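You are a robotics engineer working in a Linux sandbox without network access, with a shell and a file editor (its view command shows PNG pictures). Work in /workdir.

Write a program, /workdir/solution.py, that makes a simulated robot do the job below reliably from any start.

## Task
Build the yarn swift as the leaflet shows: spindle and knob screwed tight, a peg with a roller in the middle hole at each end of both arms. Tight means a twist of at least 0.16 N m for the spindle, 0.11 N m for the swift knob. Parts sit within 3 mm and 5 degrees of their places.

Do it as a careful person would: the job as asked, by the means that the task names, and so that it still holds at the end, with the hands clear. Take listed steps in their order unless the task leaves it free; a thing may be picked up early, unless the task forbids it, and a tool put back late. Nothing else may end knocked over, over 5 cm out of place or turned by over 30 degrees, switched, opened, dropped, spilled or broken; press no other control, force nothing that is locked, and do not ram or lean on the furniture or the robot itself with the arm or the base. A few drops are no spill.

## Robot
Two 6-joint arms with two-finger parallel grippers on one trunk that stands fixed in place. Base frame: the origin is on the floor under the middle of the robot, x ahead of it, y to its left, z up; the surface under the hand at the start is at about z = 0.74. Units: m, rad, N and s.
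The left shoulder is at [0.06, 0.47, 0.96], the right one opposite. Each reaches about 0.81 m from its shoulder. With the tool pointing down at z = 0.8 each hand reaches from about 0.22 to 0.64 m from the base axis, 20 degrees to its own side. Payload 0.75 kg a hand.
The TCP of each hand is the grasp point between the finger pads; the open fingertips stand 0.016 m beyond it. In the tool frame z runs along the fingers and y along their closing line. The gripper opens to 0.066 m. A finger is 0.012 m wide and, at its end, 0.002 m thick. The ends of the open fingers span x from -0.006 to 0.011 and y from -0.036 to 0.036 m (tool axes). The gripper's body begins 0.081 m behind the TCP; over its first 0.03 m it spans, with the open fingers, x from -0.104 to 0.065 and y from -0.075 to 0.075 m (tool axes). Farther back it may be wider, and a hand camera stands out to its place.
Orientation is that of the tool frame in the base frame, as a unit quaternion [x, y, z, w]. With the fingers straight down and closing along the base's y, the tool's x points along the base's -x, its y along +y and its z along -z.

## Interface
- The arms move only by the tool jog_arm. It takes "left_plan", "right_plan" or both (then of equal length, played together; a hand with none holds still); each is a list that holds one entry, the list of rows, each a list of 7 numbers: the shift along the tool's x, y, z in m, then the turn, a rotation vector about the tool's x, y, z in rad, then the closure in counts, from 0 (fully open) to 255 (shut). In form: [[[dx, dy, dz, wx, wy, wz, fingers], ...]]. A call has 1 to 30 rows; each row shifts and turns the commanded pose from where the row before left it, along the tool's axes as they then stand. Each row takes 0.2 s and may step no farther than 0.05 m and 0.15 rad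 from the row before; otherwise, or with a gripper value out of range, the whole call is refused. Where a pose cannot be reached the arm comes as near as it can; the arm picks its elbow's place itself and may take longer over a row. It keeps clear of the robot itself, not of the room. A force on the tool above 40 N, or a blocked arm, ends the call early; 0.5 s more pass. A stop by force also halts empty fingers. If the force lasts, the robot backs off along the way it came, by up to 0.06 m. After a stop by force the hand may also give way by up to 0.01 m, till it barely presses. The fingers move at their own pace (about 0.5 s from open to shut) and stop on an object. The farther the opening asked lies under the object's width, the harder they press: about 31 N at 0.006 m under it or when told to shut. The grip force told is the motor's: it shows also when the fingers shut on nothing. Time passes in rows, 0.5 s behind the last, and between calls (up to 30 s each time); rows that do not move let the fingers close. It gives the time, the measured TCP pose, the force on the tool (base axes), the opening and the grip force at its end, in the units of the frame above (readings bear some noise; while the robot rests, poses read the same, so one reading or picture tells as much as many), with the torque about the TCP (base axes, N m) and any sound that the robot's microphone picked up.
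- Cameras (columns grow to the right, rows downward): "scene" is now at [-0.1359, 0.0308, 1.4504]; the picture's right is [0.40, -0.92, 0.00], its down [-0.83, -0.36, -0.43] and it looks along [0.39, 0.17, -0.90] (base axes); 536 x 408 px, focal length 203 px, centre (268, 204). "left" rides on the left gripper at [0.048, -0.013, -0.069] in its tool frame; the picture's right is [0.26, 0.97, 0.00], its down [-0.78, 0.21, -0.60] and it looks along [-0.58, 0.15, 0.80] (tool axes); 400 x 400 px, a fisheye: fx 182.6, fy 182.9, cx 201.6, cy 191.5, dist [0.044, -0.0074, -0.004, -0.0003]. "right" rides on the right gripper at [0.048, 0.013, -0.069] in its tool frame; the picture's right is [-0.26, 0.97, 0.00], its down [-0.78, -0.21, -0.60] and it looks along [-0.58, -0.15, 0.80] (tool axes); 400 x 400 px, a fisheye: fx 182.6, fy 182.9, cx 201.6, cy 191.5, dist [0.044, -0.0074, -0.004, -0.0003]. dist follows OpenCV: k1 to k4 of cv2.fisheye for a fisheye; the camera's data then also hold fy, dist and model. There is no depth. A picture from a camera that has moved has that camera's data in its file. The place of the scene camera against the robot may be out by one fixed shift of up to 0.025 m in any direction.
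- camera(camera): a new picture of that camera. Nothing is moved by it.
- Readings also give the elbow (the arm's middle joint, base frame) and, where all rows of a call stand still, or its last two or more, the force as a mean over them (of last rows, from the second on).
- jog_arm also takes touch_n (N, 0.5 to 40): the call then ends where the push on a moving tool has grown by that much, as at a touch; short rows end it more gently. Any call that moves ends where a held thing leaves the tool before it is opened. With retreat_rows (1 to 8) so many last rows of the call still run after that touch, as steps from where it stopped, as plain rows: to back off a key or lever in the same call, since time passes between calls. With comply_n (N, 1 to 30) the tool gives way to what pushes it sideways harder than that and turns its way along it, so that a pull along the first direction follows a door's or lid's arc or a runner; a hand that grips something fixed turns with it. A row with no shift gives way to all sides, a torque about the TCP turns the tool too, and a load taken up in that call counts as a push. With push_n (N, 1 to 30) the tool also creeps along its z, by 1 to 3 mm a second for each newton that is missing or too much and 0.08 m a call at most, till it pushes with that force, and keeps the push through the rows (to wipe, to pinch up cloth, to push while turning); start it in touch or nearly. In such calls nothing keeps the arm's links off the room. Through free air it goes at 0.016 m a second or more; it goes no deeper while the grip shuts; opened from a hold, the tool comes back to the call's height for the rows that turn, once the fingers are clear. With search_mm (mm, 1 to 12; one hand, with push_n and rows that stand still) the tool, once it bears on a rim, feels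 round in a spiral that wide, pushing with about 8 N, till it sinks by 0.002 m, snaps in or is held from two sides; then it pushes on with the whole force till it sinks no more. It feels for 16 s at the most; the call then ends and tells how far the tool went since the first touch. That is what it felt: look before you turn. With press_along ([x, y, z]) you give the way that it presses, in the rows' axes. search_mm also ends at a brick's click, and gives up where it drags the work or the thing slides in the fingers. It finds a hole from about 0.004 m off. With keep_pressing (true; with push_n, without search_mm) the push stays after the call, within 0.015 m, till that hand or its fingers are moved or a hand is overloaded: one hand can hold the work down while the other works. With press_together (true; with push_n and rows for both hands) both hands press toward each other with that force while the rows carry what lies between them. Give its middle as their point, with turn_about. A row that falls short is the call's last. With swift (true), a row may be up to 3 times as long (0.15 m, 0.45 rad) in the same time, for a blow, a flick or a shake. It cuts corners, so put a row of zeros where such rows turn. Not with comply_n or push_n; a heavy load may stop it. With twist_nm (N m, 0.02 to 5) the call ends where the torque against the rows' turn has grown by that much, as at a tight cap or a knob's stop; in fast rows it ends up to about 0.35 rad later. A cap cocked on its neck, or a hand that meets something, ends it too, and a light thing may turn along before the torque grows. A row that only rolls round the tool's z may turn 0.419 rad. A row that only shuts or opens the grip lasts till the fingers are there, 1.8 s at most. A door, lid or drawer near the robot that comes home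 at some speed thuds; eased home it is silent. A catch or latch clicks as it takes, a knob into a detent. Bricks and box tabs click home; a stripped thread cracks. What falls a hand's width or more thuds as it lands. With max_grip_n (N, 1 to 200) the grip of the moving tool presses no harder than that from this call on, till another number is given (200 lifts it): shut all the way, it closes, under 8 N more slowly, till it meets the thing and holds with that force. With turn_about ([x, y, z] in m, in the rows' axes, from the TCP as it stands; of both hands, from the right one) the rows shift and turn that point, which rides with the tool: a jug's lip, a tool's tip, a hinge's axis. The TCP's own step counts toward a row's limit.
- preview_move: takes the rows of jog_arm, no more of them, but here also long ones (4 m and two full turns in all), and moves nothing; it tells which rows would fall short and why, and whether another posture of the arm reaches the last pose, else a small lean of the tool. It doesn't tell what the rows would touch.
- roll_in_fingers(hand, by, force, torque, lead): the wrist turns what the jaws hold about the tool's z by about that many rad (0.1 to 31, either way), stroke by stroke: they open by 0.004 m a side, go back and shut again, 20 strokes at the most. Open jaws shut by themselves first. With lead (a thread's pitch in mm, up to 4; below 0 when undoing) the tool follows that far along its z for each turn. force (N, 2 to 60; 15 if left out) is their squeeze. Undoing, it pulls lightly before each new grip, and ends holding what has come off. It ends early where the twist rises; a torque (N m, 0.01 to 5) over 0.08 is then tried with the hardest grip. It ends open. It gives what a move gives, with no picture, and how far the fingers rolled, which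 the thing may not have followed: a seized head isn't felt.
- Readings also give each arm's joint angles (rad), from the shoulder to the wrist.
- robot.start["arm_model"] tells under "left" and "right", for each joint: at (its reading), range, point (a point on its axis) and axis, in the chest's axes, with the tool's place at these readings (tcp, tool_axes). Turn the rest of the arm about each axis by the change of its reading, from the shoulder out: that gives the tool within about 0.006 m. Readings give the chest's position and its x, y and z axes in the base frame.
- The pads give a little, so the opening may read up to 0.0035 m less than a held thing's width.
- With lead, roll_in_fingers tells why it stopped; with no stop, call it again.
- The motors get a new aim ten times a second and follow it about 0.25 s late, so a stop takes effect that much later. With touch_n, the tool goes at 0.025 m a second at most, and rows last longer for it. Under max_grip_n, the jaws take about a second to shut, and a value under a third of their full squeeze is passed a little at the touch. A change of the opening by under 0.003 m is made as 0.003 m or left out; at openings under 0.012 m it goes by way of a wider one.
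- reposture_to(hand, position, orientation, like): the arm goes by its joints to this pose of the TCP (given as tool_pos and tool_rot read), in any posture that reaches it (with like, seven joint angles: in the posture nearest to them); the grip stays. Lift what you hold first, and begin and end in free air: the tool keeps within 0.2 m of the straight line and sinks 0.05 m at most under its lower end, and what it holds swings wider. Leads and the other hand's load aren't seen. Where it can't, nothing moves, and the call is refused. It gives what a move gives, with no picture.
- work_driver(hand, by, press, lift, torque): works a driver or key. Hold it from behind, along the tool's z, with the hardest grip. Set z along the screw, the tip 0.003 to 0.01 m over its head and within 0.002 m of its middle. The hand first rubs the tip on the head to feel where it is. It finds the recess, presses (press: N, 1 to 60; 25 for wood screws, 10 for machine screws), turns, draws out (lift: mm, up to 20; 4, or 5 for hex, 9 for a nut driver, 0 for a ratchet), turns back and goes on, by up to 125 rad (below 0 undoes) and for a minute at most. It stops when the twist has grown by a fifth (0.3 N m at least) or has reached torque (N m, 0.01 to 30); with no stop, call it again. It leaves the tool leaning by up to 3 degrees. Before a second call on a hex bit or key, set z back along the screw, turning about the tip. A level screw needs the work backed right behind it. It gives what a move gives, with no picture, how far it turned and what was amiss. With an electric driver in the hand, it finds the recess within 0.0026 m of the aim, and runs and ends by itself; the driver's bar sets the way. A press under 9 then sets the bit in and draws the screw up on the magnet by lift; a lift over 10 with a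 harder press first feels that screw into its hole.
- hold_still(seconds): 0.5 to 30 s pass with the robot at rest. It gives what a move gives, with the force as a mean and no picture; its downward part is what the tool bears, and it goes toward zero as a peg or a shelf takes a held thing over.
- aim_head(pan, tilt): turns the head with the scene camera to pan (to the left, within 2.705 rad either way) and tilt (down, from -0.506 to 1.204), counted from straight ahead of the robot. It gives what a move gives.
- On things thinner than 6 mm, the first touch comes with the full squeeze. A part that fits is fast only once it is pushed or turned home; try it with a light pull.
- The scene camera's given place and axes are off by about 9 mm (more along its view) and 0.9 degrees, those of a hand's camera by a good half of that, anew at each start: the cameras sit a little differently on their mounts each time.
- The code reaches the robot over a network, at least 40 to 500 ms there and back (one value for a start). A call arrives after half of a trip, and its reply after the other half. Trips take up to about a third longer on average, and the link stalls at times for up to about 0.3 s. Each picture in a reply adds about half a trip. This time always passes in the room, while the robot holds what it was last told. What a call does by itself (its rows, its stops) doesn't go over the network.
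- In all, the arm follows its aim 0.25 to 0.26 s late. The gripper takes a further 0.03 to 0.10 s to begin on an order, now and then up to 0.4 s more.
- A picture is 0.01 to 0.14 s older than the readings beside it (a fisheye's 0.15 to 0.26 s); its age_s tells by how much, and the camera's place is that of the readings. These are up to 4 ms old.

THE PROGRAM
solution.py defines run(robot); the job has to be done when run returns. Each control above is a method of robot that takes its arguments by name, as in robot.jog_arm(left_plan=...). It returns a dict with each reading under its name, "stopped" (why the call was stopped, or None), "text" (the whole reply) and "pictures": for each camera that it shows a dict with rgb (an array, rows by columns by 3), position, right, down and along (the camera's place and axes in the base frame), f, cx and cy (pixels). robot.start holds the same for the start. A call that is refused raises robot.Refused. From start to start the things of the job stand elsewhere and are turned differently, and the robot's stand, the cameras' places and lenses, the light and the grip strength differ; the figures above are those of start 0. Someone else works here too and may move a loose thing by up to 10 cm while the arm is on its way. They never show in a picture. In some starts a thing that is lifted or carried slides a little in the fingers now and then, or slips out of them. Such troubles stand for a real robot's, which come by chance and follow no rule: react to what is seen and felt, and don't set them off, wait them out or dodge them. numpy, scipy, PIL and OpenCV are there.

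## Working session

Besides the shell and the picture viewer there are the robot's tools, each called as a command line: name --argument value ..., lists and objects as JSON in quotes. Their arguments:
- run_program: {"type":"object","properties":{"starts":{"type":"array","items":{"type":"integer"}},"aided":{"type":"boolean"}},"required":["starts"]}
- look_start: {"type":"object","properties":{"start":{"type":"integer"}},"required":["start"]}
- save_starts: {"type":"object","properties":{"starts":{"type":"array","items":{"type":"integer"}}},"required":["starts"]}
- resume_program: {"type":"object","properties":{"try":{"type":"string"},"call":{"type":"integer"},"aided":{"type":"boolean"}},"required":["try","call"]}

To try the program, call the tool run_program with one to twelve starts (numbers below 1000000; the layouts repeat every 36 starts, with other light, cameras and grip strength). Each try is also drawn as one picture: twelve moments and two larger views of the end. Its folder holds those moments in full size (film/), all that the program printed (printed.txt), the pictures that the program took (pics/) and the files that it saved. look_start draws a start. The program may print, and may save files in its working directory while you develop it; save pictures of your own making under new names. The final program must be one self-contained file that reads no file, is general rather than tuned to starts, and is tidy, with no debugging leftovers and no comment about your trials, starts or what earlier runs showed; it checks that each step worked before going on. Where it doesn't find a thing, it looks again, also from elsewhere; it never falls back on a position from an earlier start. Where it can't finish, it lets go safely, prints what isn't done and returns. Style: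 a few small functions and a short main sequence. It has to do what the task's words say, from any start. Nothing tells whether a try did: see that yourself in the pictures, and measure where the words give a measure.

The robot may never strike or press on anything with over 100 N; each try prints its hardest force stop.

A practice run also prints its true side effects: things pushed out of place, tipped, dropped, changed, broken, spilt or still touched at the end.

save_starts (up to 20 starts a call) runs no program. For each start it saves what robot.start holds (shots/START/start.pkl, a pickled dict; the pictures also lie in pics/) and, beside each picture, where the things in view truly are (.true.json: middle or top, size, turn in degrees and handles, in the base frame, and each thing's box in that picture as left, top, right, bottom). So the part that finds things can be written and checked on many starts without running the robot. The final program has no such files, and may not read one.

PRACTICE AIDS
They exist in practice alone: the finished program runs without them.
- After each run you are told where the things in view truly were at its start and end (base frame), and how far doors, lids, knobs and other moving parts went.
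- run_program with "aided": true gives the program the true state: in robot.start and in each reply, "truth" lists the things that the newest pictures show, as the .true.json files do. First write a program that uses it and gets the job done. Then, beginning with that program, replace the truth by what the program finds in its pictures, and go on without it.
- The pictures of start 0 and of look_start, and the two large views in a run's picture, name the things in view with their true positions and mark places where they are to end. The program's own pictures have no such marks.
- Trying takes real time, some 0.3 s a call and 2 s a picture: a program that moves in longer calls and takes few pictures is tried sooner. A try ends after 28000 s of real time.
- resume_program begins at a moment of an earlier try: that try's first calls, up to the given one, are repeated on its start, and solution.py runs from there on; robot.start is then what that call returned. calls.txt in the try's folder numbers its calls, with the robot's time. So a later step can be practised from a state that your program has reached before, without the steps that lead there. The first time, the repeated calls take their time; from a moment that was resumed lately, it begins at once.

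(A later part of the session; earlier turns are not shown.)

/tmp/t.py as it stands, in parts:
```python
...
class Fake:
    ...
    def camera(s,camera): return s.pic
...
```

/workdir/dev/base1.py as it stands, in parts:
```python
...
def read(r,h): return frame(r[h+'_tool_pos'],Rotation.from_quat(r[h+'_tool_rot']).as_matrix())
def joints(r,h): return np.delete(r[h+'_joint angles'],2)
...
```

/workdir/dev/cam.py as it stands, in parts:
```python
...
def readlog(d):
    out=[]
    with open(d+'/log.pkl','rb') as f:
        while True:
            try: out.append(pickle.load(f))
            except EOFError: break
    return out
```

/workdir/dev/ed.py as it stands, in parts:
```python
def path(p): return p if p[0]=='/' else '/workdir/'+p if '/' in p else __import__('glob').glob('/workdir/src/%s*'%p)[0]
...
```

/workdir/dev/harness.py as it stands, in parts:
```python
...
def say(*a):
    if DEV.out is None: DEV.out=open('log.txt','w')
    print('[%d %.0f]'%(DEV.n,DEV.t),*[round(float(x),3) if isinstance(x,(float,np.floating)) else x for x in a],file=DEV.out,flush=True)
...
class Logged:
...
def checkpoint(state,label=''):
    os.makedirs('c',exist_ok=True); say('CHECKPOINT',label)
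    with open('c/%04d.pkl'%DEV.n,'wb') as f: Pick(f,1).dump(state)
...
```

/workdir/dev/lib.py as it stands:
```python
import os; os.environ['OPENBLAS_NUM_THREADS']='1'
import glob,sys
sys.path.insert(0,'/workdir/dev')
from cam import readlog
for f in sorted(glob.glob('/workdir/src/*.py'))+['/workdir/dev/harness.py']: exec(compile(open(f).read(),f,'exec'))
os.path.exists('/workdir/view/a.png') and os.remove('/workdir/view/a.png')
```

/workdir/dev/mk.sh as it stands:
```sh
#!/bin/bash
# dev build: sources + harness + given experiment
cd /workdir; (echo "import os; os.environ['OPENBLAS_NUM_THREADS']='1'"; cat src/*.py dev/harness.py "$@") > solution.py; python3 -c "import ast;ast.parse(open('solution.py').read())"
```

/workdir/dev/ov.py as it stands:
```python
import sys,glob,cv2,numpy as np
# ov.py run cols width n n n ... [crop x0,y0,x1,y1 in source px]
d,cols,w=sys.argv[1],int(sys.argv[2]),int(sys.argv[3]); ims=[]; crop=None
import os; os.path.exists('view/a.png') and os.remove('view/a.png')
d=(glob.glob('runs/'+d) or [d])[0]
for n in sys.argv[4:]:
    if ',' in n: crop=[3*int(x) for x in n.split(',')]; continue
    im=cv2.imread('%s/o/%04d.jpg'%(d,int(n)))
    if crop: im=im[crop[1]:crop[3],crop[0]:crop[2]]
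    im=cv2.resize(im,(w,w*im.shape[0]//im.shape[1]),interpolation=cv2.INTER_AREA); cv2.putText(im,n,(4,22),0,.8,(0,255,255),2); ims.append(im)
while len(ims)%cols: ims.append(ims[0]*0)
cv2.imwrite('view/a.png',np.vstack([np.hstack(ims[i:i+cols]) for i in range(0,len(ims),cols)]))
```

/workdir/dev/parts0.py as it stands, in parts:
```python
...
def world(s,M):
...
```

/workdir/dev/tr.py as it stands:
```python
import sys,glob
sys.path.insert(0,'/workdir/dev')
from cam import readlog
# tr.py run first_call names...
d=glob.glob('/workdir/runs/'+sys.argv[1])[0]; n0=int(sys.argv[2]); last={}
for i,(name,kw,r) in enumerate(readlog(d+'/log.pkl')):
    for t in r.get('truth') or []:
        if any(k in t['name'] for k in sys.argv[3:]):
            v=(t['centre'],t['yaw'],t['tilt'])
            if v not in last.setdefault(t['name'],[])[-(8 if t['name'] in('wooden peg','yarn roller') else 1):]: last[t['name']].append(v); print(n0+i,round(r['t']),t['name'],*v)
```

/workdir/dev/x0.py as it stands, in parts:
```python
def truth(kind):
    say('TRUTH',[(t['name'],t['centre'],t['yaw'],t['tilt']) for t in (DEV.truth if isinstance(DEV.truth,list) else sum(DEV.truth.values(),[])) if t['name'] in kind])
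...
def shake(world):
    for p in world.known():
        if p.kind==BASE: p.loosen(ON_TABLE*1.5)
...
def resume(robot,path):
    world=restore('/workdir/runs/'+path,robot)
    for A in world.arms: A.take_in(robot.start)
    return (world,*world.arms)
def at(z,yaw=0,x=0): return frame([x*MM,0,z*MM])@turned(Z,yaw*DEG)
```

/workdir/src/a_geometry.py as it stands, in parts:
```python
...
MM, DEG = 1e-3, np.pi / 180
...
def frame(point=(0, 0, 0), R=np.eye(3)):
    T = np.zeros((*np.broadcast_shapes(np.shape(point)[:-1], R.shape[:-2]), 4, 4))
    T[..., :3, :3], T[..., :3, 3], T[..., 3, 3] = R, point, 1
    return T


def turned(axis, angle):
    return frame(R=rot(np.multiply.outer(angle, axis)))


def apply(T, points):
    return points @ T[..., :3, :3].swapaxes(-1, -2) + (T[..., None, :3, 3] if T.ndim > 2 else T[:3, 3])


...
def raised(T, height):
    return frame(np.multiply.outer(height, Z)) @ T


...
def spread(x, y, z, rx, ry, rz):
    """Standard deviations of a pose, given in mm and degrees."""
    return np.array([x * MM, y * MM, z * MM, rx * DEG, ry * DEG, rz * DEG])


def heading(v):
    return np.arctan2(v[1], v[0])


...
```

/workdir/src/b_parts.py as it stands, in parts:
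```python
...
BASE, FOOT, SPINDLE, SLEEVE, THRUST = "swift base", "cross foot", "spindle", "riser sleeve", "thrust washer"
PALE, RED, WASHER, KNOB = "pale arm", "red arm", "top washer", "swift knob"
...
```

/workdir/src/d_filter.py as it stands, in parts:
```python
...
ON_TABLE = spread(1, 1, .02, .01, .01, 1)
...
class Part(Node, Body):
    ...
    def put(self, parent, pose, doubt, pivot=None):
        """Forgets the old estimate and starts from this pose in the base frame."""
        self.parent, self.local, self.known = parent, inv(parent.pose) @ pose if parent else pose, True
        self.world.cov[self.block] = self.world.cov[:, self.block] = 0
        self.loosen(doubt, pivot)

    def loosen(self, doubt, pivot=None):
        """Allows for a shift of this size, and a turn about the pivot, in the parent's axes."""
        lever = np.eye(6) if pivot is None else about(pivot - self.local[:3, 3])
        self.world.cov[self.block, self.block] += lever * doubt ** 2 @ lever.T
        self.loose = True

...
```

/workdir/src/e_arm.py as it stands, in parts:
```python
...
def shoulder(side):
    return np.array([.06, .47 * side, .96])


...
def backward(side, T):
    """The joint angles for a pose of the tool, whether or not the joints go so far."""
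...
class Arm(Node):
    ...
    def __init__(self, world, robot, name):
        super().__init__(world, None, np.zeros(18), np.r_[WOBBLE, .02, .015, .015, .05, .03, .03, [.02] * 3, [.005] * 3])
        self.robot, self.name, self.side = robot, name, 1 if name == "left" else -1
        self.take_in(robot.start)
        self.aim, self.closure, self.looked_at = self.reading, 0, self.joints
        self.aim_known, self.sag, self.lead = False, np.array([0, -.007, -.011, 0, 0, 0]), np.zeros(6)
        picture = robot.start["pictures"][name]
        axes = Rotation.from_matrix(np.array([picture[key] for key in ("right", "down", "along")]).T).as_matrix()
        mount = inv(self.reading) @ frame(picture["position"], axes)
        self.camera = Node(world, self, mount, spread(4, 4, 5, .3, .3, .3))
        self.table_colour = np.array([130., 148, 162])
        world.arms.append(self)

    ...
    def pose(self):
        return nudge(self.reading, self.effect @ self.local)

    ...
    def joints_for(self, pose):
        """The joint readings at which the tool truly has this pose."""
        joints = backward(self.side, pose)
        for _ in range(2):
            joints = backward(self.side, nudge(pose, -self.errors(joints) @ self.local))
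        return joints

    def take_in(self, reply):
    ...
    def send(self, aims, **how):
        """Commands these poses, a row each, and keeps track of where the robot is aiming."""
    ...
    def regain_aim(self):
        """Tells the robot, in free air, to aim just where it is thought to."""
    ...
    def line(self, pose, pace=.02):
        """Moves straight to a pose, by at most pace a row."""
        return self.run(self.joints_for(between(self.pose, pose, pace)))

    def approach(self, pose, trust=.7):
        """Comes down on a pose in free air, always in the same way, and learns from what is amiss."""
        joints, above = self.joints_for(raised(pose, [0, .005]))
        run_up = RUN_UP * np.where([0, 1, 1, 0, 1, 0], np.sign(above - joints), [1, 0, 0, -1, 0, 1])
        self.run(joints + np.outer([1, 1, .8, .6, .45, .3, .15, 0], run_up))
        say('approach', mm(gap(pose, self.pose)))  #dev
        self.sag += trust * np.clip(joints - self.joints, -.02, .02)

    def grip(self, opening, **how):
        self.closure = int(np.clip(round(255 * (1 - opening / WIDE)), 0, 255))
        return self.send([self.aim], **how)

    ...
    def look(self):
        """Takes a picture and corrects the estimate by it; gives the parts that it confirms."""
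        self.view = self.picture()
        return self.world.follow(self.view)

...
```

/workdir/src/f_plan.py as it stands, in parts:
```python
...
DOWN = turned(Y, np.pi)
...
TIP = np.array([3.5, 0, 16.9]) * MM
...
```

View /workdir/view/a.png

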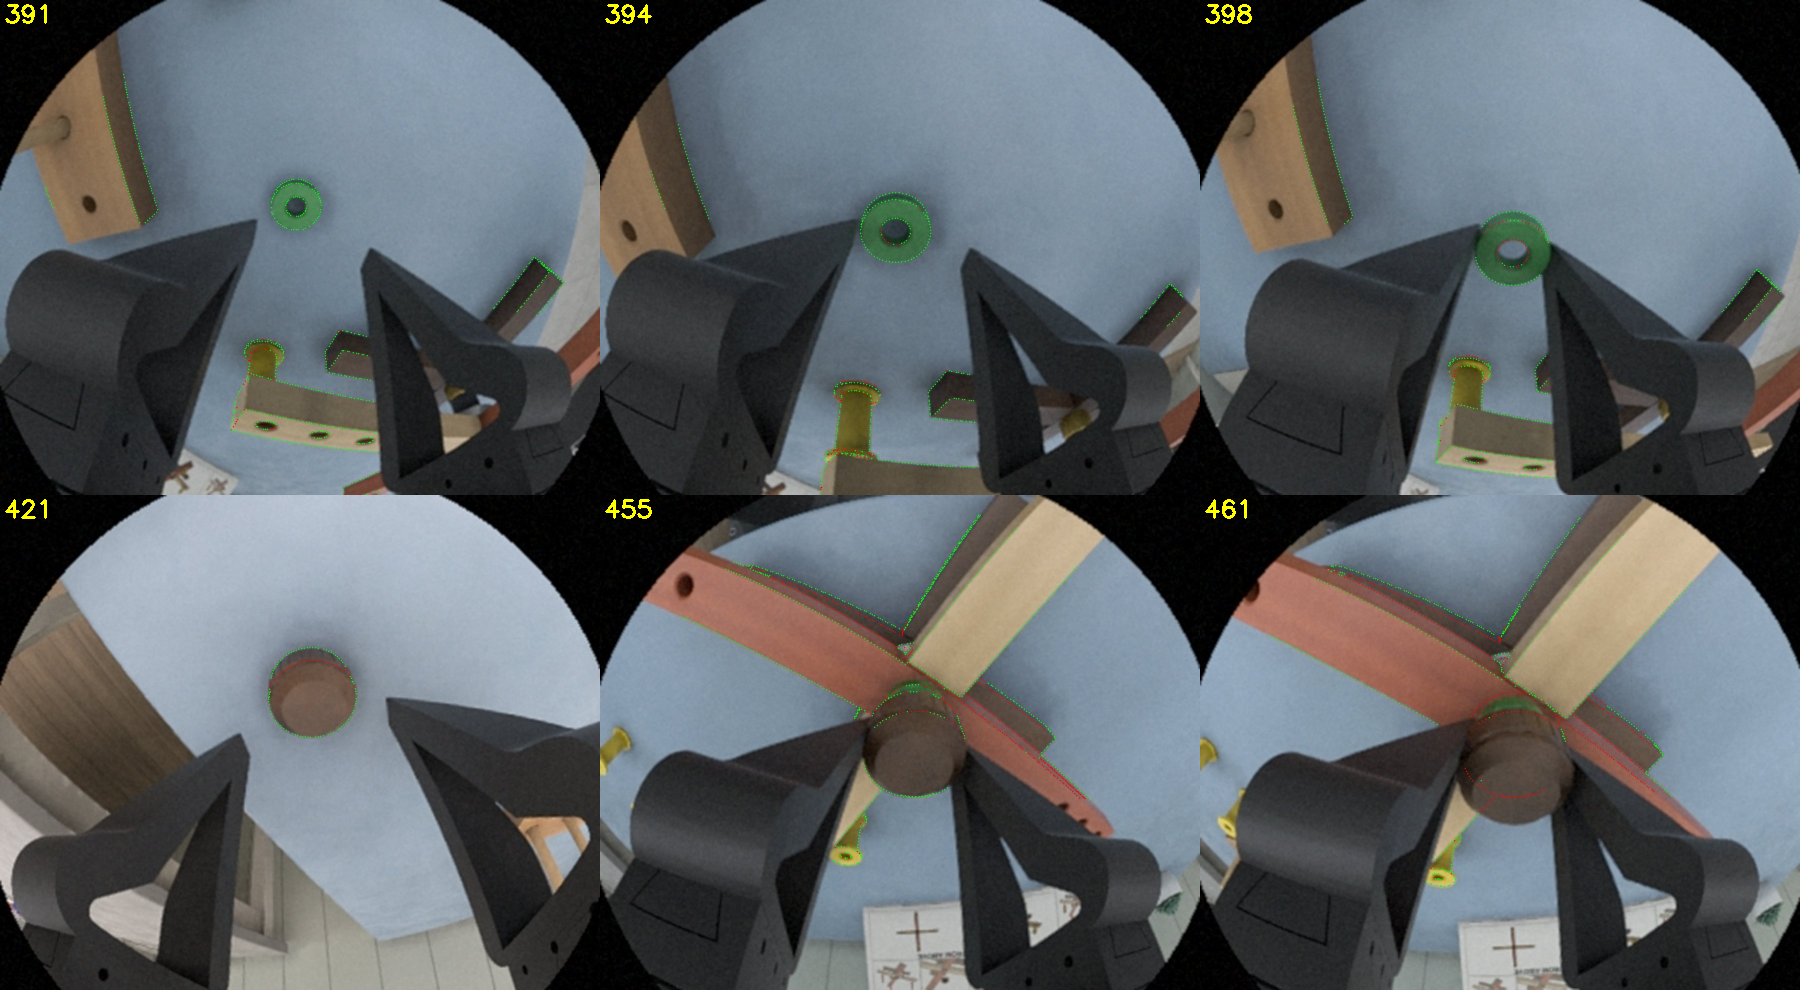

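```bash
cd /workdir && sed -i "s|readlog(d+'/log.pkl')|readlog(d)|" dev/tr.py; python3 dev/tr.py '022*' 387 pale base red; cat > dev/raw.py <<'E'
import sys,glob,cv2,numpy as np,os
sys.path.insert(0,'/workdir/dev')
from cam import readlog
# raw.py run first_call cols width [crop] n ...
os.path.exists('view/a.png') and os.remove('view/a.png')
L=readlog(glob.glob('/workdir/runs/'+sys.argv[1])[0]); n0,cols,w=map(int,sys.argv[2:5]); crop=[0,0,400,400]; ims=[]
for n in sys.argv[5:]:
    if ',' in n: crop=[int(x) for x in n.split(',')]; continue
    p=list(L[int(n)-n0][2]['pictures'].values())[0]; im=cv2.imdecode(p['rgb'],1)[crop[1]:crop[3],crop[0]:crop[2],::-1]
    im=cv2.resize(((im/255.)**float(os.environ.get('G',.7))*255).astype(np.uint8),(w,w*im.shape[0]//im.shape[1]),interpolation=cv2.INTER_CUBIC); cv2.putText(im,n,(4,22),0,.8,(0,255,255),2); ims.append(im)
while len(ims)%cols: ims.append(ims[0]*0)
cv2.imwrite('view/a.png',np.vstack([np.hstack(ims[i:i+cols]) for i in range(0,len(ims),cols)]))
E
python3 dev/raw.py '022*' 387 4 420 150,90,270,230 421 426 436 440 443 449 455 461
```

```text
387 757 swift base [0.387, 0.232, 0.75] -43.0 0
387 757 pale arm [0.387, 0.232, 0.814] -48.0 0
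387 757 red arm [0.387, 0.231, 0.814] -138.0 0
411 800 red arm [0.387, 0.232, 0.814] -138.0 0
456 883 swift base [0.386, 0.231, 0.75] -43.0 0
456 883 pale arm [0.387, 0.231, 0.814] -48.0 0
456 883 red arm [0.386, 0.231, 0.814] -138.0 0
459 892 swift base [0.385, 0.233, 0.75] -43.0 0
459 892 pale arm [0.385, 0.233, 0.814] -48.0 0
459 892 red arm [0.385, 0.232, 0.814] -138.0 0
460 893 swift base [0.385, 0.232, 0.75] -43.0 0
460 893 pale arm [0.385, 0.232, 0.814] -48.0 0
```

View /workdir/view/a.png

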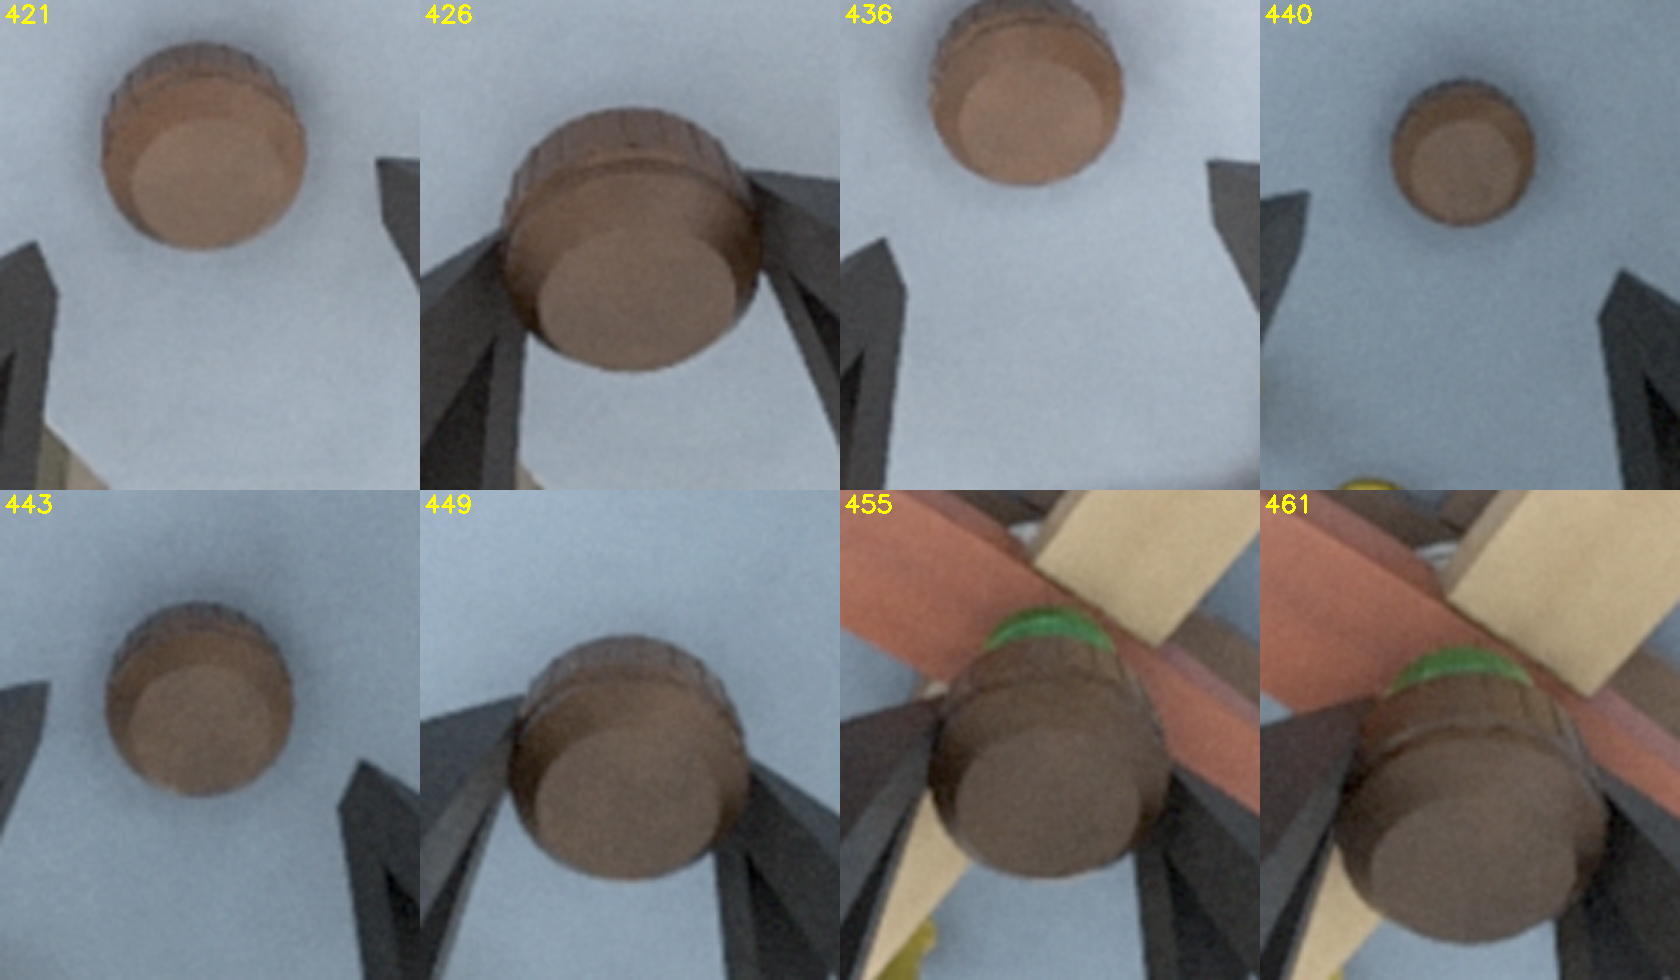

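```bash
cd /workdir && cat > /tmp/x.py <<'E'
def run(robot):
    robot=Logged(robot); world,L,R=resume(robot,'022_start7/c/0461.pkl'); P={p.kind:p for p in world.parts}; B=P[BASE]; K=P[KNOB]
    L.line(L.pose); L.grip(.048); K.put(B,B.pose@at(101),spread(.3,.3,2,.3,.3,.1)); shake(world)
    def tool(q5,dz=0):
        p=apply(K.pose,.003*Z); return raised(frame(p)@turned(Z,heading(p-shoulder(1))+np.asarray(q5))@DOWN@frame(-TIP),dz)
    def show(r):
        r=L.take_in(robot.hold_still(seconds=.5)); robot.camera(camera='scene')
        say('T',r['left_ft_torque'],'F',L.force,'z',L.pose[2,3]*1000,'q5',L.joints[5],'open',L.opening*1000); truth([KNOB,BASE,PALE])
    L.line(tool(L.joints[5],.002)); show(0)
    for s in range(14):
        L.run(L.joints_for(tool(np.linspace(L.joints[5],2.6,int(abs(2.6-L.joints[5])/.14)+2),.002)))
        K.loosen(spread(0,0,1,0,0,0)); P[PALE].loosen(spread(0,0,0,0,0,3)); shake(world); L.look(); say('knob z',K.local[2,3]*1000)
        L.approach(tool(2.6),.5); L.grip(0); checkpoint(world)
        try: r=L.run(L.joints_for(tool(np.linspace(2.6,-2.6,39),np.linspace(0,-.0008,39))),twist_nm=.15)
        except Trouble as e:
            say('STOP',e,'z',L.pose[2,3]*1000,L.joints[5]); show(0); show(0); checkpoint(world); break
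        show(r); L.grip(.046)
    for i in range(10):
        L.send([L.aim@frame(TIP)@turned(Z,.07)@frame(-TIP)]); show(0)
    L.grip(.05); show(0)
E
dev/mk.sh dev/x0.py /tmp/x.py
```

```text
(no output)
```

resume_program --try "022_start7" --call 461 --aided true

```text
start 7: the program ran to its end; ended at 1158 s after 117 calls; force stops 0; side effects: swift knob is still touched; picture: runs/023_start7/film.png
truly, at the start (base frame, m): swift base middle [0.579, 0.231, 0.75], turned -177.0 degrees; cross foot middle [0.561, 0.431, 0.75], turned -166.0 degrees; riser sleeve middle [0.294, -0.087, 0.75], turned 81.0 degrees; thrust washer middle [0.396, -0.009, 0.744], turned 87.0 degrees; pale arm middle [0.601, 0.584, 0.75], turned -5.0 degrees; red arm middle [0.543, 0.684, 0.75], turned -5.0 degrees; top washer middle [0.462, 0.03, 0.744], turned -128.0 degrees; wooden peg middle [0.549, -0.075, 0.786], turned -109.0 degrees; yarn roller middle [0.536, 0.133, 0.765], turned -127.0 degrees; wooden peg middle [0.533, -0.117, 0.786], turned -109.0 degrees; yarn roller middle [0.571, 0.05, 0.765], turned -63.0 degrees; wooden peg middle [0.518, -0.16, 0.786], turned -109.0 degrees; yarn roller middle [0.433, -0.096, 0.765], turned -88.0 degrees; wooden peg middle [0.503, -0.202, 0.786], turned -109.0 degrees; yarn roller middle [0.355, -0.106, 0.765], turned -64.0 degrees; spindle middle [0.564, -0.033, 0.796], turned -109.0 degrees
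truly, at the end (base frame, m): swift base middle [0.378, 0.255, 0.75], turned -59.0 degrees; cross foot middle [0.378, 0.255, 0.75], turned 31.0 degrees; pale arm middle [0.38, 0.256, 0.814], turned -63.0 degrees; red arm middle [0.38, 0.257, 0.814], turned -153.0 degrees; wooden peg middle [0.546, -0.072, 0.786], turned -108.0 degrees; yarn roller middle [0.537, 0.134, 0.765], turned -127.0 degrees; wooden peg middle [0.533, -0.114, 0.786], turned -108.0 degrees; yarn roller middle [0.571, 0.05, 0.765], turned -63.0 degrees; wooden peg middle [0.519, -0.157, 0.786], turned -108.0 degrees; yarn roller middle [0.433, -0.096, 0.765], turned -88.0 degrees; wooden peg middle [0.505, -0.2, 0.786], turned -108.0 degrees; yarn roller middle [0.355, -0.106, 0.765], turned -64.0 degrees; swift knob middle [0.38, 0.256, 0.844], turned -26.0 degrees; peg block middle [0.533, -0.114, 0.751], turned -108.0 degrees
```

```bash
cd /workdir && W=260 dev/lg 23 7 'approach\|CHECK\|SEEN' | head -150
```

```text
[465 897] CALL hold_still {'seconds': 0.5} None 
[466 897] T [0.01, -0.01, 0.03] F [-1.   0.  -1.5] z 861.57 q5 0.137 open 47.8
[466 897] TRUTH [('swift base', [0.387, 0.231, 0.75], -43.0, 0), ('pale arm', [0.387, 0.231, 0.814], -48.0, 0), ('swift knob', [0.387, 0.231, 0.851], -5.0, 0)]
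[468 902] knob z 99.586
[471 915] CALL jog_arm {'twist_nm': 0.15} None 
[472 918] CALL jog_arm {'twist_nm': 0.15} None 
[473 919] CALL hold_still {'seconds': 0.5} None 
[474 919] T [0.02, 0.08, 0.11] F [-0.1 -0.5 -0.5] z 857.224 q5 -2.61 open 31.0
[474 919] TRUTH [('swift base', [0.387, 0.232, 0.75], -45.0, 0), ('pale arm', [0.386, 0.232, 0.814], -50.0, 0), ('swift knob', [0.387, 0.232, 0.85], 64.0, 0)]
[478 931] knob z 98.555
[481 946] CALL jog_arm {'twist_nm': 0.15} None 
[482 949] CALL jog_arm {'twist_nm': 0.15} None 
[483 950] CALL hold_still {'seconds': 0.5} None 
[484 950] T [0.04, 0.02, 0.03] F [ 0.5 -1.8  0.9] z 856.911 q5 -2.616 open 33.3
[484 950] TRUTH [('swift base', [0.385, 0.233, 0.75], -46.0, 0), ('pale arm', [0.385, 0.233, 0.814], -50.0, 0), ('swift knob', [0.385, 0.233, 0.849], 126.0, 0)]
[488 962] knob z 97.495
[491 977] CALL jog_arm {'twist_nm': 0.15} None 
[492 979] CALL jog_arm {'twist_nm': 0.15} None 
[493 981] CALL hold_still {'seconds': 0.5} None 
[494 981] T [0.0, -0.07, 0.06] F [ 0.7 -0.6 -0.9] z 854.592 q5 -2.616 open 31.0
[494 981] TRUTH [('swift base', [0.387, 0.234, 0.75], -49.0, 0), ('pale arm', [0.387, 0.234, 0.814], -54.0, 0), ('swift knob', [0.387, 0.234, 0.848], -162.0, 0)]
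[498 992] knob z 96.397
[501 1005] CALL jog_arm {'twist_nm': 0.15} None 
[502 1007] CALL jog_arm {'twist_nm': 0.15} None 
[503 1009] CALL hold_still {'seconds': 0.5} None 
[504 1009] T [-0.02, -0.03, 0.05] F [-0.3 -1.  -0.3] z 853.591 q5 -2.613 open 33.3
[504 1009] TRUTH [('swift base', [0.385, 0.235, 0.75], -50.0, 0), ('pale arm', [0.385, 0.235, 0.814], -55.0, 0), ('swift knob', [0.385, 0.235, 0.847], -100.0, 0)]
[508 1020] knob z 96.4
[511 1033] CALL jog_arm {'twist_nm': 0.15} None 
[512 1036] CALL jog_arm {'twist_nm': 0.15} None 
[513 1037] CALL hold_still {'seconds': 0.5} None 
[514 1037] T [-0.04, 0.04, 0.06] F [-0.6  1.   0.4] z 854.188 q5 -2.622 open 31.0
[514 1037] TRUTH [('swift base', [0.384, 0.236, 0.75], -51.0, 0), ('pale arm', [0.384, 0.236, 0.814], -55.0, 0), ('swift knob', [0.384, 0.236, 0.846], -27.0, 0)]
[518 1049] knob z 96.401
[521 1062] CALL jog_arm {'twist_nm': 0.15} None 
[522 1064] CALL jog_arm {'twist_nm': 0.15} None 
[523 1066] CALL hold_still {'seconds': 0.5} None 
[524 1066] T [0.07, 0.07, 0.08] F [ 1.8 -2.1  0.7] z 854.389 q5 -2.618 open 33.3
[524 1066] TRUTH [('swift base', [0.382, 0.237, 0.75], -52.0, 0), ('pale arm', [0.382, 0.237, 0.814], -56.0, 0), ('swift knob', [0.383, 0.237, 0.845], 35.0, 0)]
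[528 1078] knob z 96.411
[531 1090] CALL jog_arm {'twist_nm': 0.15} None 
[532 1092] CALL jog_arm {'twist_nm': 0.15} None 
[533 1094] CALL hold_still {'seconds': 0.5} None 
[534 1094] T [-0.05, 0.11, 0.11] F [-0.2 -0.3 -0.2] z 854.222 q5 -2.616 open 31.0
[534 1094] TRUTH [('swift base', [0.38, 0.238, 0.75], -53.0, 0), ('pale arm', [0.38, 0.238, 0.814], -57.0, 0), ('swift knob', [0.381, 0.238, 0.844], 108.0, 0)]
[538 1106] knob z 96.406
[541 1120] CALL jog_arm {'twist_nm': 0.15} stopped in row 30 (left hand): the held thing left the tool; the commanded pose is now the measured one 
[541 1120] STOP stopped in row 30 (left hand): the held thing left the tool; the commanded pose is now the measured one z 854.158 -1.385
[542 1121] CALL hold_still {'seconds': 0.5} None 
[543 1121] T [0.0, 0.06, 0.0] F [ 0.  -2.5  1. ] z 854.4 q5 -1.382 open 0.0
[543 1121] TRUTH [('swift base', [0.38, 0.248, 0.75], -58.0, 1), ('pale arm', [0.381, 0.249, 0.814], -62.0, 1), ('swift knob', [0.381, 0.249, 0.844], -21.0, 1)]
[544 1123] CALL hold_still {'seconds': 0.5} None 
[545 1123] T [0.0, 0.02, -0.01] F [ 0.4 -1.9  1.6] z 854.4 q5 -1.382 open 0.0
[545 1123] TRUTH [('swift base', [0.38, 0.248, 0.75], -58.0, 1), ('pale arm', [0.381, 0.249, 0.814], -62.0, 1), ('swift knob', [0.381, 0.249, 0.844], -21.0, 1)]
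[547 1126] CALL hold_still {'seconds': 0.5} None 
[548 1126] T [-0.02, -0.05, 0.02] F [-1.6 -2.1  0.4] z 854.262 q5 -1.439 open 0.0
[548 1126] TRUTH [('swift base', [0.38, 0.248, 0.75], -58.0, 1), ('pale arm', [0.381, 0.249, 0.814], -62.0, 1), ('swift knob', [0.381, 0.249, 0.844], -21.0, 1)]
[550 1130] CALL hold_still {'seconds': 0.5} None 
[551 1130] T [0.03, 0.01, 0.04] F [ 0.2 -1.2 -0.5] z 854.354 q5 -1.515 open 0.0
[551 1130] TRUTH [('swift base', [0.38, 0.248, 0.75], -58.0, 1), ('pale arm', [0.381, 0.249, 0.814], -62.0, 1), ('swift knob', [0.381, 0.249, 0.844], -21.0, 1)]
[553 1133] CALL hold_still {'seconds': 0.5} None 
[554 1133] T [-0.01, 0.0, 0.02] F [-0.3 -1.2  0.5] z 854.31 q5 -1.591 open 0.0
[554 1133] TRUTH [('swift base', [0.38, 0.248, 0.75], -58.0, 1), ('pale arm', [0.381, 0.249, 0.814], -62.0, 1), ('swift knob', [0.381, 0.249, 0.844], -21.0, 1)]
[556 1136] CALL hold_still {'seconds': 0.5} None 
[557 1136] T [-0.02, -0.01, 0.06] F [ 0.5 -0.4 -0.1] z 854.347 q5 -1.654 open 0.0
[557 1136] TRUTH [('swift base', [0.38, 0.248, 0.75], -58.0, 1), ('pale arm', [0.381, 0.249, 0.814], -62.0, 1), ('swift knob', [0.381, 0.249, 0.844], -21.0, 1)]
[559 1139] CALL hold_still {'seconds': 0.5} None 
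[560 1139] T [0.0, -0.04, 0.09] F [-0.3 -1.5 -0.2] z 854.536 q5 -1.733 open 0.0
[560 1139] TRUTH [('swift base', [0.38, 0.248, 0.75], -58.0, 1), ('pale arm', [0.381, 0.249, 0.814], -62.0, 1), ('swift knob', [0.381, 0.249, 0.844], -21.0, 1)]
[562 1142] CALL hold_still {'seconds': 0.5} None 
[563 1142] T [0.11, 0.05, 0.04] F [ 0.7 -3.5  3.1] z 854.131 q5 -1.794 open 0.0
[563 1142] TRUTH [('swift base', [0.38, 0.248, 0.75], -58.0, 1), ('pale arm', [0.381, 0.249, 0.814], -62.0, 1), ('swift knob', [0.381, 0.249, 0.844], -21.0, 1)]
[565 1145] CALL hold_still {'seconds': 0.5} None 
[566 1145] T [0.01, 0.04, 0.02] F [-0.3 -2.5  1. ] z 853.935 q5 -1.87 open 0.0
[566 1145] TRUTH [('swift base', [0.38, 0.248, 0.75], -58.0, 1), ('pale arm', [0.381, 0.249, 0.814], -62.0, 1), ('swift knob', [0.381, 0.249, 0.844], -21.0, 1)]
[568 1148] CALL hold_still {'seconds': 0.5} None 
[569 1148] T [-0.01, 0.06, 0.06] F [ 0.7 -2.5  0.5] z 853.872 q5 -1.941 open 0.0
[569 1148] TRUTH [('swift base', [0.38, 0.248, 0.75], -58.0, 1), ('pale arm', [0.381, 0.249, 0.814], -62.0, 1), ('swift knob', [0.381, 0.249, 0.844], -21.0, 1)]
[571 1151] CALL hold_still {'seconds': 0.5} None 
[572 1151] T [-0.01, -0.01, 0.07] F [-0.8 -2.7 -0.4] z 853.887 q5 -2.008 open 0.0
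[572 1151] TRUTH [('swift base', [0.38, 0.248, 0.75], -58.0, 1), ('pale arm', [0.381, 0.249, 0.814], -62.0, 1), ('swift knob', [0.381, 0.249, 0.844], -21.0, 1)]
[574 1154] CALL hold_still {'seconds': 0.5} None 
[575 1154] T [0.04, 0.05, 0.11] F [ 0.3 -3.8  1. ] z 853.877 q5 -2.073 open 0.0
[575 1154] TRUTH [('swift base', [0.38, 0.248, 0.75], -58.0, 1), ('pale arm', [0.381, 0.249, 0.814], -62.0, 1), ('swift knob', [0.382, 0.249, 0.844], -21.0, 1)]
[577 1158] CALL hold_still {'seconds': 0.5} None 
[578 1158] T [-0.01, -0.02, 0.07] F [ 0.4 -3.5  0.5] z 855.952 q5 -2.081 open 49.9
[578 1158] TRUTH [('swift base', [0.378, 0.255, 0.75], -59.0, 1), ('pale arm', [0.38, 0.256, 0.814], -63.0, 1), ('swift knob', [0.38, 0.256, 0.844], -26.0, 1)]
```

```bash
cd /workdir && grep "SEEN\|approach" runs/023_start7/log.txt; python3 dev/ov.py '023*' 3 600 468 498 538
```

```text
[468 902] SEEN foot:205/0.53 pale:217/0.86 red:358/0.47 knob:129/0.46
[469 906] approach [ 0.6 -0.7 -0.2  0.1 -0.2 -0. ]
[478 931] SEEN base:11/0.42 foot:199/0.62 pale:221/0.88 red:353/0.54 knob:118/0.54
[479 934] approach [ 0.2 -0.1 -0.3 -0.1 -0.  -0.1]
[488 962] SEEN base:9/0.56 foot:202/0.60 pale:222/0.90 red:351/0.50 knob:118/0.48
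[489 965] approach [ 0.8 -0.6 -0.2 -0.1  0.1  0.3]
[498 992] SEEN foot:200/0.68 pale:229/0.88 red:368/0.51 knob:127/0.46
[499 996] approach [ 0.  -0.8 -0.5 -0.2  0.1 -0.2]
[508 1020] SEEN base:16/0.69 foot:206/0.69 pale:232/0.87 red:361/0.52 knob:125/0.43
[509 1024] approach [ 0.5 -0.2 -0.5  0.2 -0.1  0.1]
[518 1049] SEEN base:13/0.76 foot:206/0.67 pale:233/0.89 red:359/0.53 knob:129/0.40
[519 1052] approach [ 1.8 -0.  -0.3 -0.1 -0.1  0.1]
[528 1078] SEEN base:10/0.77 foot:209/0.59 pale:238/0.86 red:363/0.53 knob:127/0.40
[529 1081] approach [ 1.  -0.8 -0.6 -0.  -0.2 -0. ]
[538 1106] SEEN base:19/0.64 foot:206/0.60 pale:239/0.84 red:367/0.52 knob:125/0.40
[539 1109] approach [ 1.  -0.6  0.1 -0.  -0.   0.2]
```

View /workdir/view/a.png

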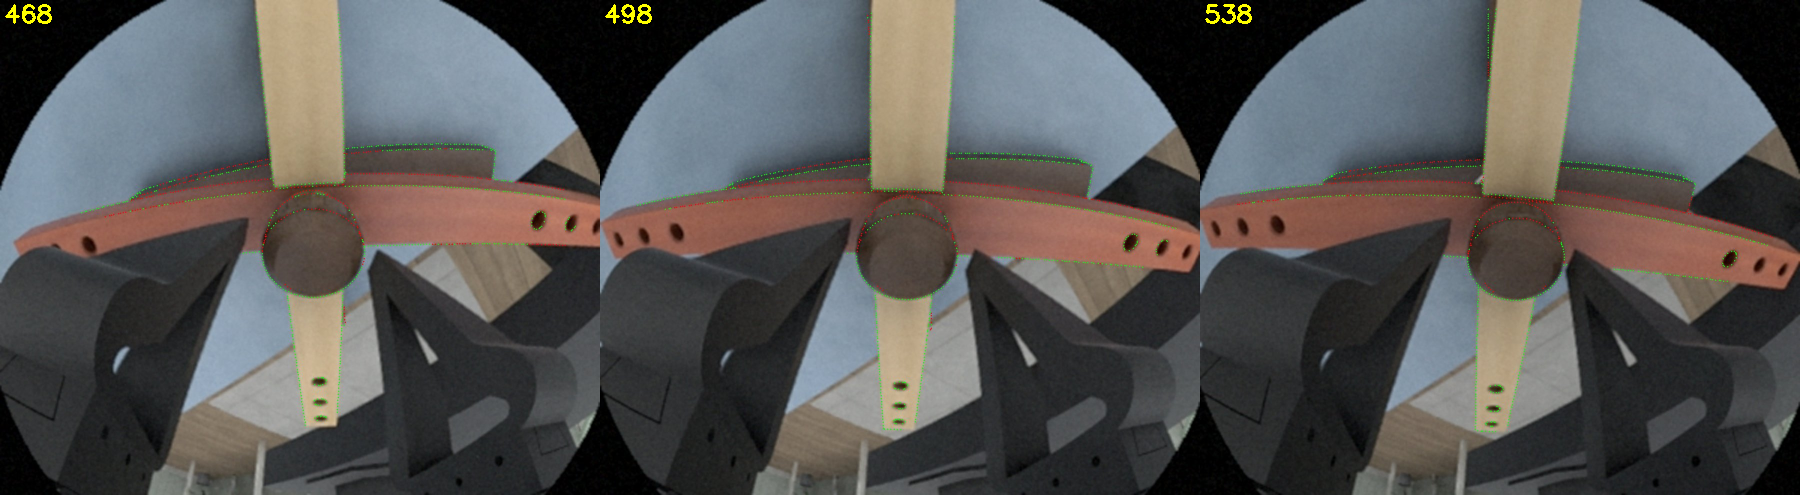

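```bash
cd /workdir && ls runs/023_start7/film; python3 - <<'E'
exec(open('dev/lib.py').read())
L=readlog('runs/023_start7')
for n in list(range(528,546))+[575,576,577]:
    name,kw,r=L[n-461]; T=frame(r['left_tool_pos'],Rotation.from_quat(r['left_tool_rot']).as_matrix())
    print(n,name,apply(T,TIP)*1000,backward(1,T)/DEG,r['left_grip_width'],r['left_finger_force'],r['left_contact_force'],r['left_ft_torque'])
print(L[541-461][2]['text'])
im=cv2.imread('runs/023_start7/film.png'); cv2.imwrite('view/a.png',cv2.resize(im[600:],None,fx=1.4,fy=1.4))
E
```

```text
00_756s.png
01_839s.png
02_920s.png
03_981s.png
04_1038s.png
05_1094s.png
06_1127s.png
07_1133s.png
08_1139s.png
09_1145s.png
10_1154s.png
11_1158s.pngTraceback (most recent call last):
  File "<stdin>", line 4, in <module>
KeyError: 'left_tool_pos'
```

View /workdir/view/a.png

```text
The path /workdir/view/a.png does not exist. Please provide a valid path.
```

```bash
cd /workdir && python3 - <<'E'
exec(open('dev/lib.py').read())
L=readlog('runs/023_start7')
for n in list(range(528,546))+[575,576,577]:
    name,kw,r=L[n-461]
    if name=='camera': continue
    T=frame(r['left_tool_pos'],Rotation.from_quat(r['left_tool_rot']).as_matrix())
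    print(n,name,apply(T,TIP)*1000,backward(1,T)/DEG,r['left_grip_width'],r['left_finger_force'],r['left_contact_force'],r['left_ft_torque'])
print(L[541-461][2]['text'][:300])
im=cv2.imread('runs/023_start7/film.png'); cv2.imwrite('view/a.png',cv2.resize(im[600:],None,fx=1.4,fy=1.4))
E
```

```text
529 jog_arm [380.6 230.8 840.1] [ 35.   16.5 109.1   3.4  51.6 147.2] 0.0464 0.1 [-0.9, -0.4, 1.6] [0.0, 0.02, -0.02]
530 jog_arm [380.  231.9 839.1] [ 34.9  16.6 109.2   3.5  51.8 146.9] 0.0325 9.3 [-0.6, -0.5, 3.1] [0.04, 0.08, 0.0]
531 jog_arm [377.2 230.2 838.2] [ 36.1  17.3 108.2   3.5  52.4 -78.7] 0.031 8.6 [-0.4, -1.8, 1.9] [-0.06, -0.02, 0.11]
532 jog_arm [376.8 232.  837.9] [  35.7   16.6  109.4    3.5   52.1 -149.8] 0.031 9.0 [-1.6, 0.3, 0.5] [-0.08, 0.02, 0.11]
533 hold_still [376.8 232.  837.9] [  35.7   16.6  109.4    3.5   52.1 -149.9] 0.031 9.1 [-0.2, -0.3, -0.2] [-0.05, 0.11, 0.11]
535 jog_arm [377.9 231.9 837.9] [  35.7   16.7  109.3    3.4   51.9 -149.9] 0.0461 0.1 [1.0, -0.1, -0.8] [-0.01, 0.02, 0.06]
536 jog_arm [379.2 231.3 839. ] [ 34.8  17.4 107.8   3.5  52.7  68.3] 0.0461 0.0 [3.0, -1.9, -0.7] [-0.01, -0.01, -0.06]
537 jog_arm [380.5 231.2 841.6] [ 34.9  16.5 108.8   3.5  52.3 147.1] 0.0461 0.0 [3.9, -2.8, -1.6] [-0.03, 0.01, -0.01]
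539 jog_arm [378.6 232.1 840.8] [ 35.   16.1 109.6   3.5  51.6 147.1] 0.0461 0.1 [0.7, -0.8, 1.8] [0.06, 0.0, 0.07]
540 jog_arm [377.8 233.2 838.4] [ 34.8  16.4 109.6   3.7  51.8 146.8] 0.0333 7.6 [0.5, -1.1, 0.4] [-0.01, 0.05, 0.01]
541 jog_arm [369.7 222.6 837.8] [ 37.3  17.  108.7   4.3  52.  -79.3] 0.0107 0.8 [-1.1, -0.7, -0.1] [0.01, 0.04, 0.04]
542 hold_still [370.1 220.9 838.1] [ 37.4  17.  108.7   4.3  51.7 -79.2] 0.0 7.3 [0.0, -2.5, 1.0] [0.0, 0.06, 0.0]
544 hold_still [370.1 220.9 838.1] [ 37.4  17.  108.7   4.3  51.7 -79.2] 0.0 7.8 [0.4, -1.9, 1.6] [0.0, 0.02, -0.01]
576 jog_arm [367.9 214.7 839.9] [  38.2   16.6  108.9    4.6   51.6 -119.2] 0.0496 0.1 [0.8, -4.4, 1.9] [-0.02, -0.02, 0.04]
577 hold_still [367.4 215.4 839.8] [  38.2   16.6  109.     4.5   51.6 -119.2] 0.0499 0.1 [0.4, -3.5, 0.5] [-0.01, -0.02, 0.07]
t: 1120.0
left_tool_pos: [0.3683, 0.2206, 0.8549]
left_tool_rot: [0.838, 0.544, -0.021, 0.029]
left_contact_force: [-1.1, -0.7, -0.1]
left_ft_torque: [0.01, 0.04, 0.04]
left_grip_width: 0.0107
left_finger_force: 0.8
left_joint angles: [0.651, 0.297, 0.0, 1.897, 0.073, 0.908, -1.384]
left_elbow: [0.1
```

View /workdir/view/a.png

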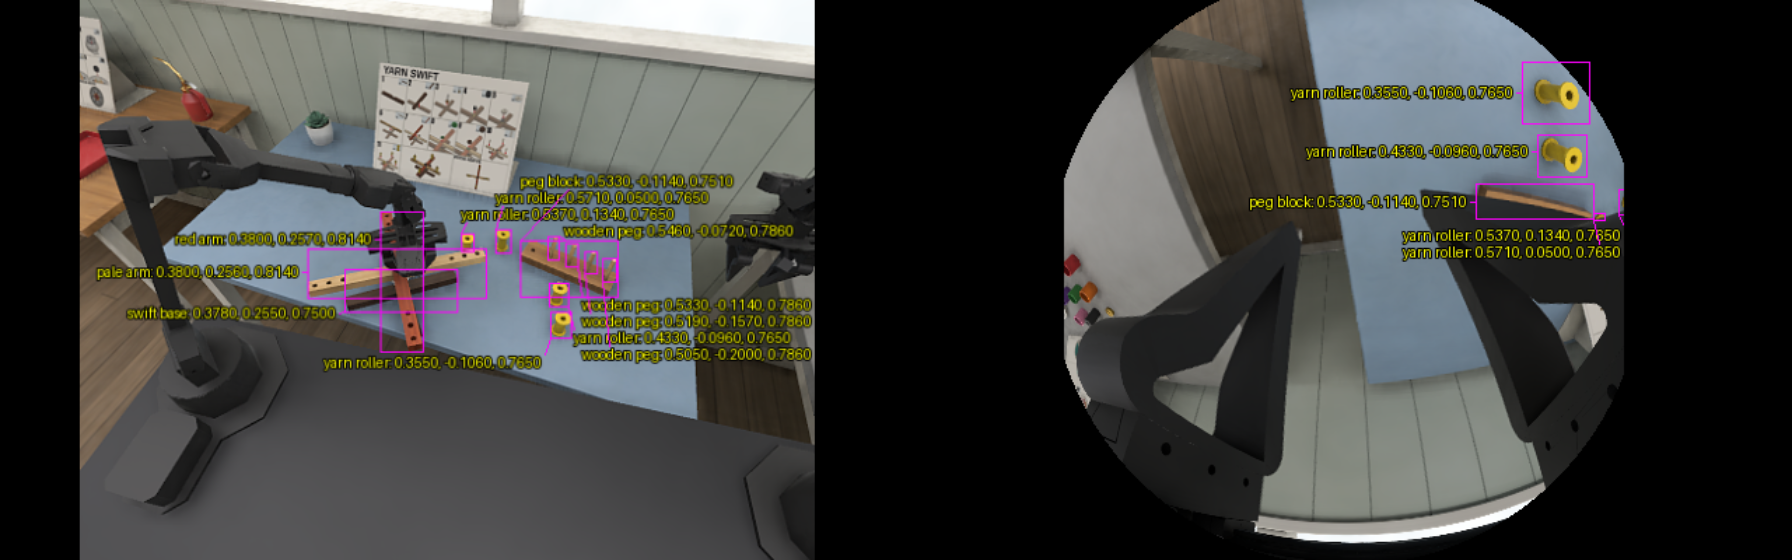

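```bash
cd /workdir && cat > /tmp/x.py <<'E'
def run(robot):
    robot=Logged(robot); world,L,R=resume(robot,'023_start7/c/0540.pkl'); P={p.kind:p for p in world.parts}; B=P[BASE]; K=P[KNOB]
    def tool(q5,dz=0):
        p=apply(K.pose,.001*Z); return raised(frame(p)@turned(Z,heading(p-shoulder(1))+np.asarray(q5))@DOWN@frame(-TIP),dz)
    def show(r):
        a=[L.take_in(robot.hold_still(seconds=s))['left_ft_torque'][2] for s in(.5,.5,.5,2,2,2)]; r=robot.hold_still(seconds=.5)
        say('T',a,'F',L.force,'tip',apply(L.pose,TIP)*1000,'q5',L.joints[5]/DEG,'open',L.opening*1000,r['left_finger_force']); truth([KNOB,BASE])
    robot.camera(camera='scene')
    L.grip(.048,max_grip_n=200);K.put(B,B.pose@at(94.5),spread(.3,.3,.1,.3,.3,.1)); B.loosen(3*ON_TABLE);P[PALE].loosen(spread(0,0,0,0,0,3)); L.look(); L.approach(tool(2.6),.5); L.grip(0); show(0)
    try: r=L.run(L.joints_for(tool(np.linspace(2.6,-2.6,39))),twist_nm=.1)
    except Trouble as e:
        say('STOP',e,apply(L.pose,TIP)*1000,L.joints[5]/DEG); show(0); show(0); checkpoint(world)
    for i in range(8):
        L.send([L.aim@frame(TIP)@turned(Z,.06)@frame(-TIP)]); show(0)
    L.grip(.05); show(0); L.line(raised(L.pose,.06)); L.regain_aim(); B.loosen(spread(3,3,0,0,0,10));P[PALE].loosen(spread(0,0,0,0,0,5)); L.look(); checkpoint(world)
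E
dev/mk.sh dev/x0.py /tmp/x.py
```

```text
(no output)
```

resume_program --try "023_start7" --call 540 --aided true

```text
start 7: the program ran to its end; ended at 1284 s after 88 calls; force stops 0; side effects: none; picture: runs/024_start7/film.png
truly, at the start (base frame, m): swift base middle [0.579, 0.231, 0.75], turned -177.0 degrees; cross foot middle [0.561, 0.431, 0.75], turned -166.0 degrees; riser sleeve middle [0.294, -0.087, 0.75], turned 81.0 degrees; thrust washer middle [0.396, -0.009, 0.744], turned 87.0 degrees; pale arm middle [0.601, 0.584, 0.75], turned -5.0 degrees; red arm middle [0.543, 0.684, 0.75], turned -5.0 degrees; top washer middle [0.462, 0.03, 0.744], turned -128.0 degrees; wooden peg middle [0.549, -0.075, 0.786], turned -109.0 degrees; yarn roller middle [0.536, 0.133, 0.765], turned -127.0 degrees; wooden peg middle [0.533, -0.117, 0.786], turned -109.0 degrees; yarn roller middle [0.571, 0.05, 0.765], turned -63.0 degrees; wooden peg middle [0.518, -0.16, 0.786], turned -109.0 degrees; yarn roller middle [0.433, -0.096, 0.765], turned -88.0 degrees; wooden peg middle [0.503, -0.202, 0.786], turned -109.0 degrees; yarn roller middle [0.355, -0.106, 0.765], turned -64.0 degrees; spindle middle [0.564, -0.033, 0.796], turned -109.0 degrees
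truly, at the end (base frame, m): swift base middle [0.38, 0.241, 0.75], turned 150.0 degrees; cross foot middle [0.38, 0.241, 0.75], turned -118.0 degrees; pale arm middle [0.38, 0.241, 0.814], turned 139.0 degrees; red arm middle [0.38, 0.241, 0.814], turned 47.0 degrees; wooden peg middle [0.546, -0.072, 0.786], turned -108.0 degrees; yarn roller middle [0.537, 0.134, 0.765], turned -127.0 degrees; wooden peg middle [0.533, -0.114, 0.786], turned -108.0 degrees; yarn roller middle [0.571, 0.05, 0.765], turned -63.0 degrees; wooden peg middle [0.519, -0.157, 0.786], turned -108.0 degrees; yarn roller middle [0.433, -0.096, 0.765], turned -88.0 degrees; wooden peg middle [0.505, -0.2, 0.786], turned -108.0 degrees; yarn roller middle [0.355, -0.106, 0.765], turned -64.0 degrees; swift knob middle [0.38, 0.241, 0.844], turned 174.0 degrees; peg block middle [0.533, -0.114, 0.751], turned -108.0 degrees
```

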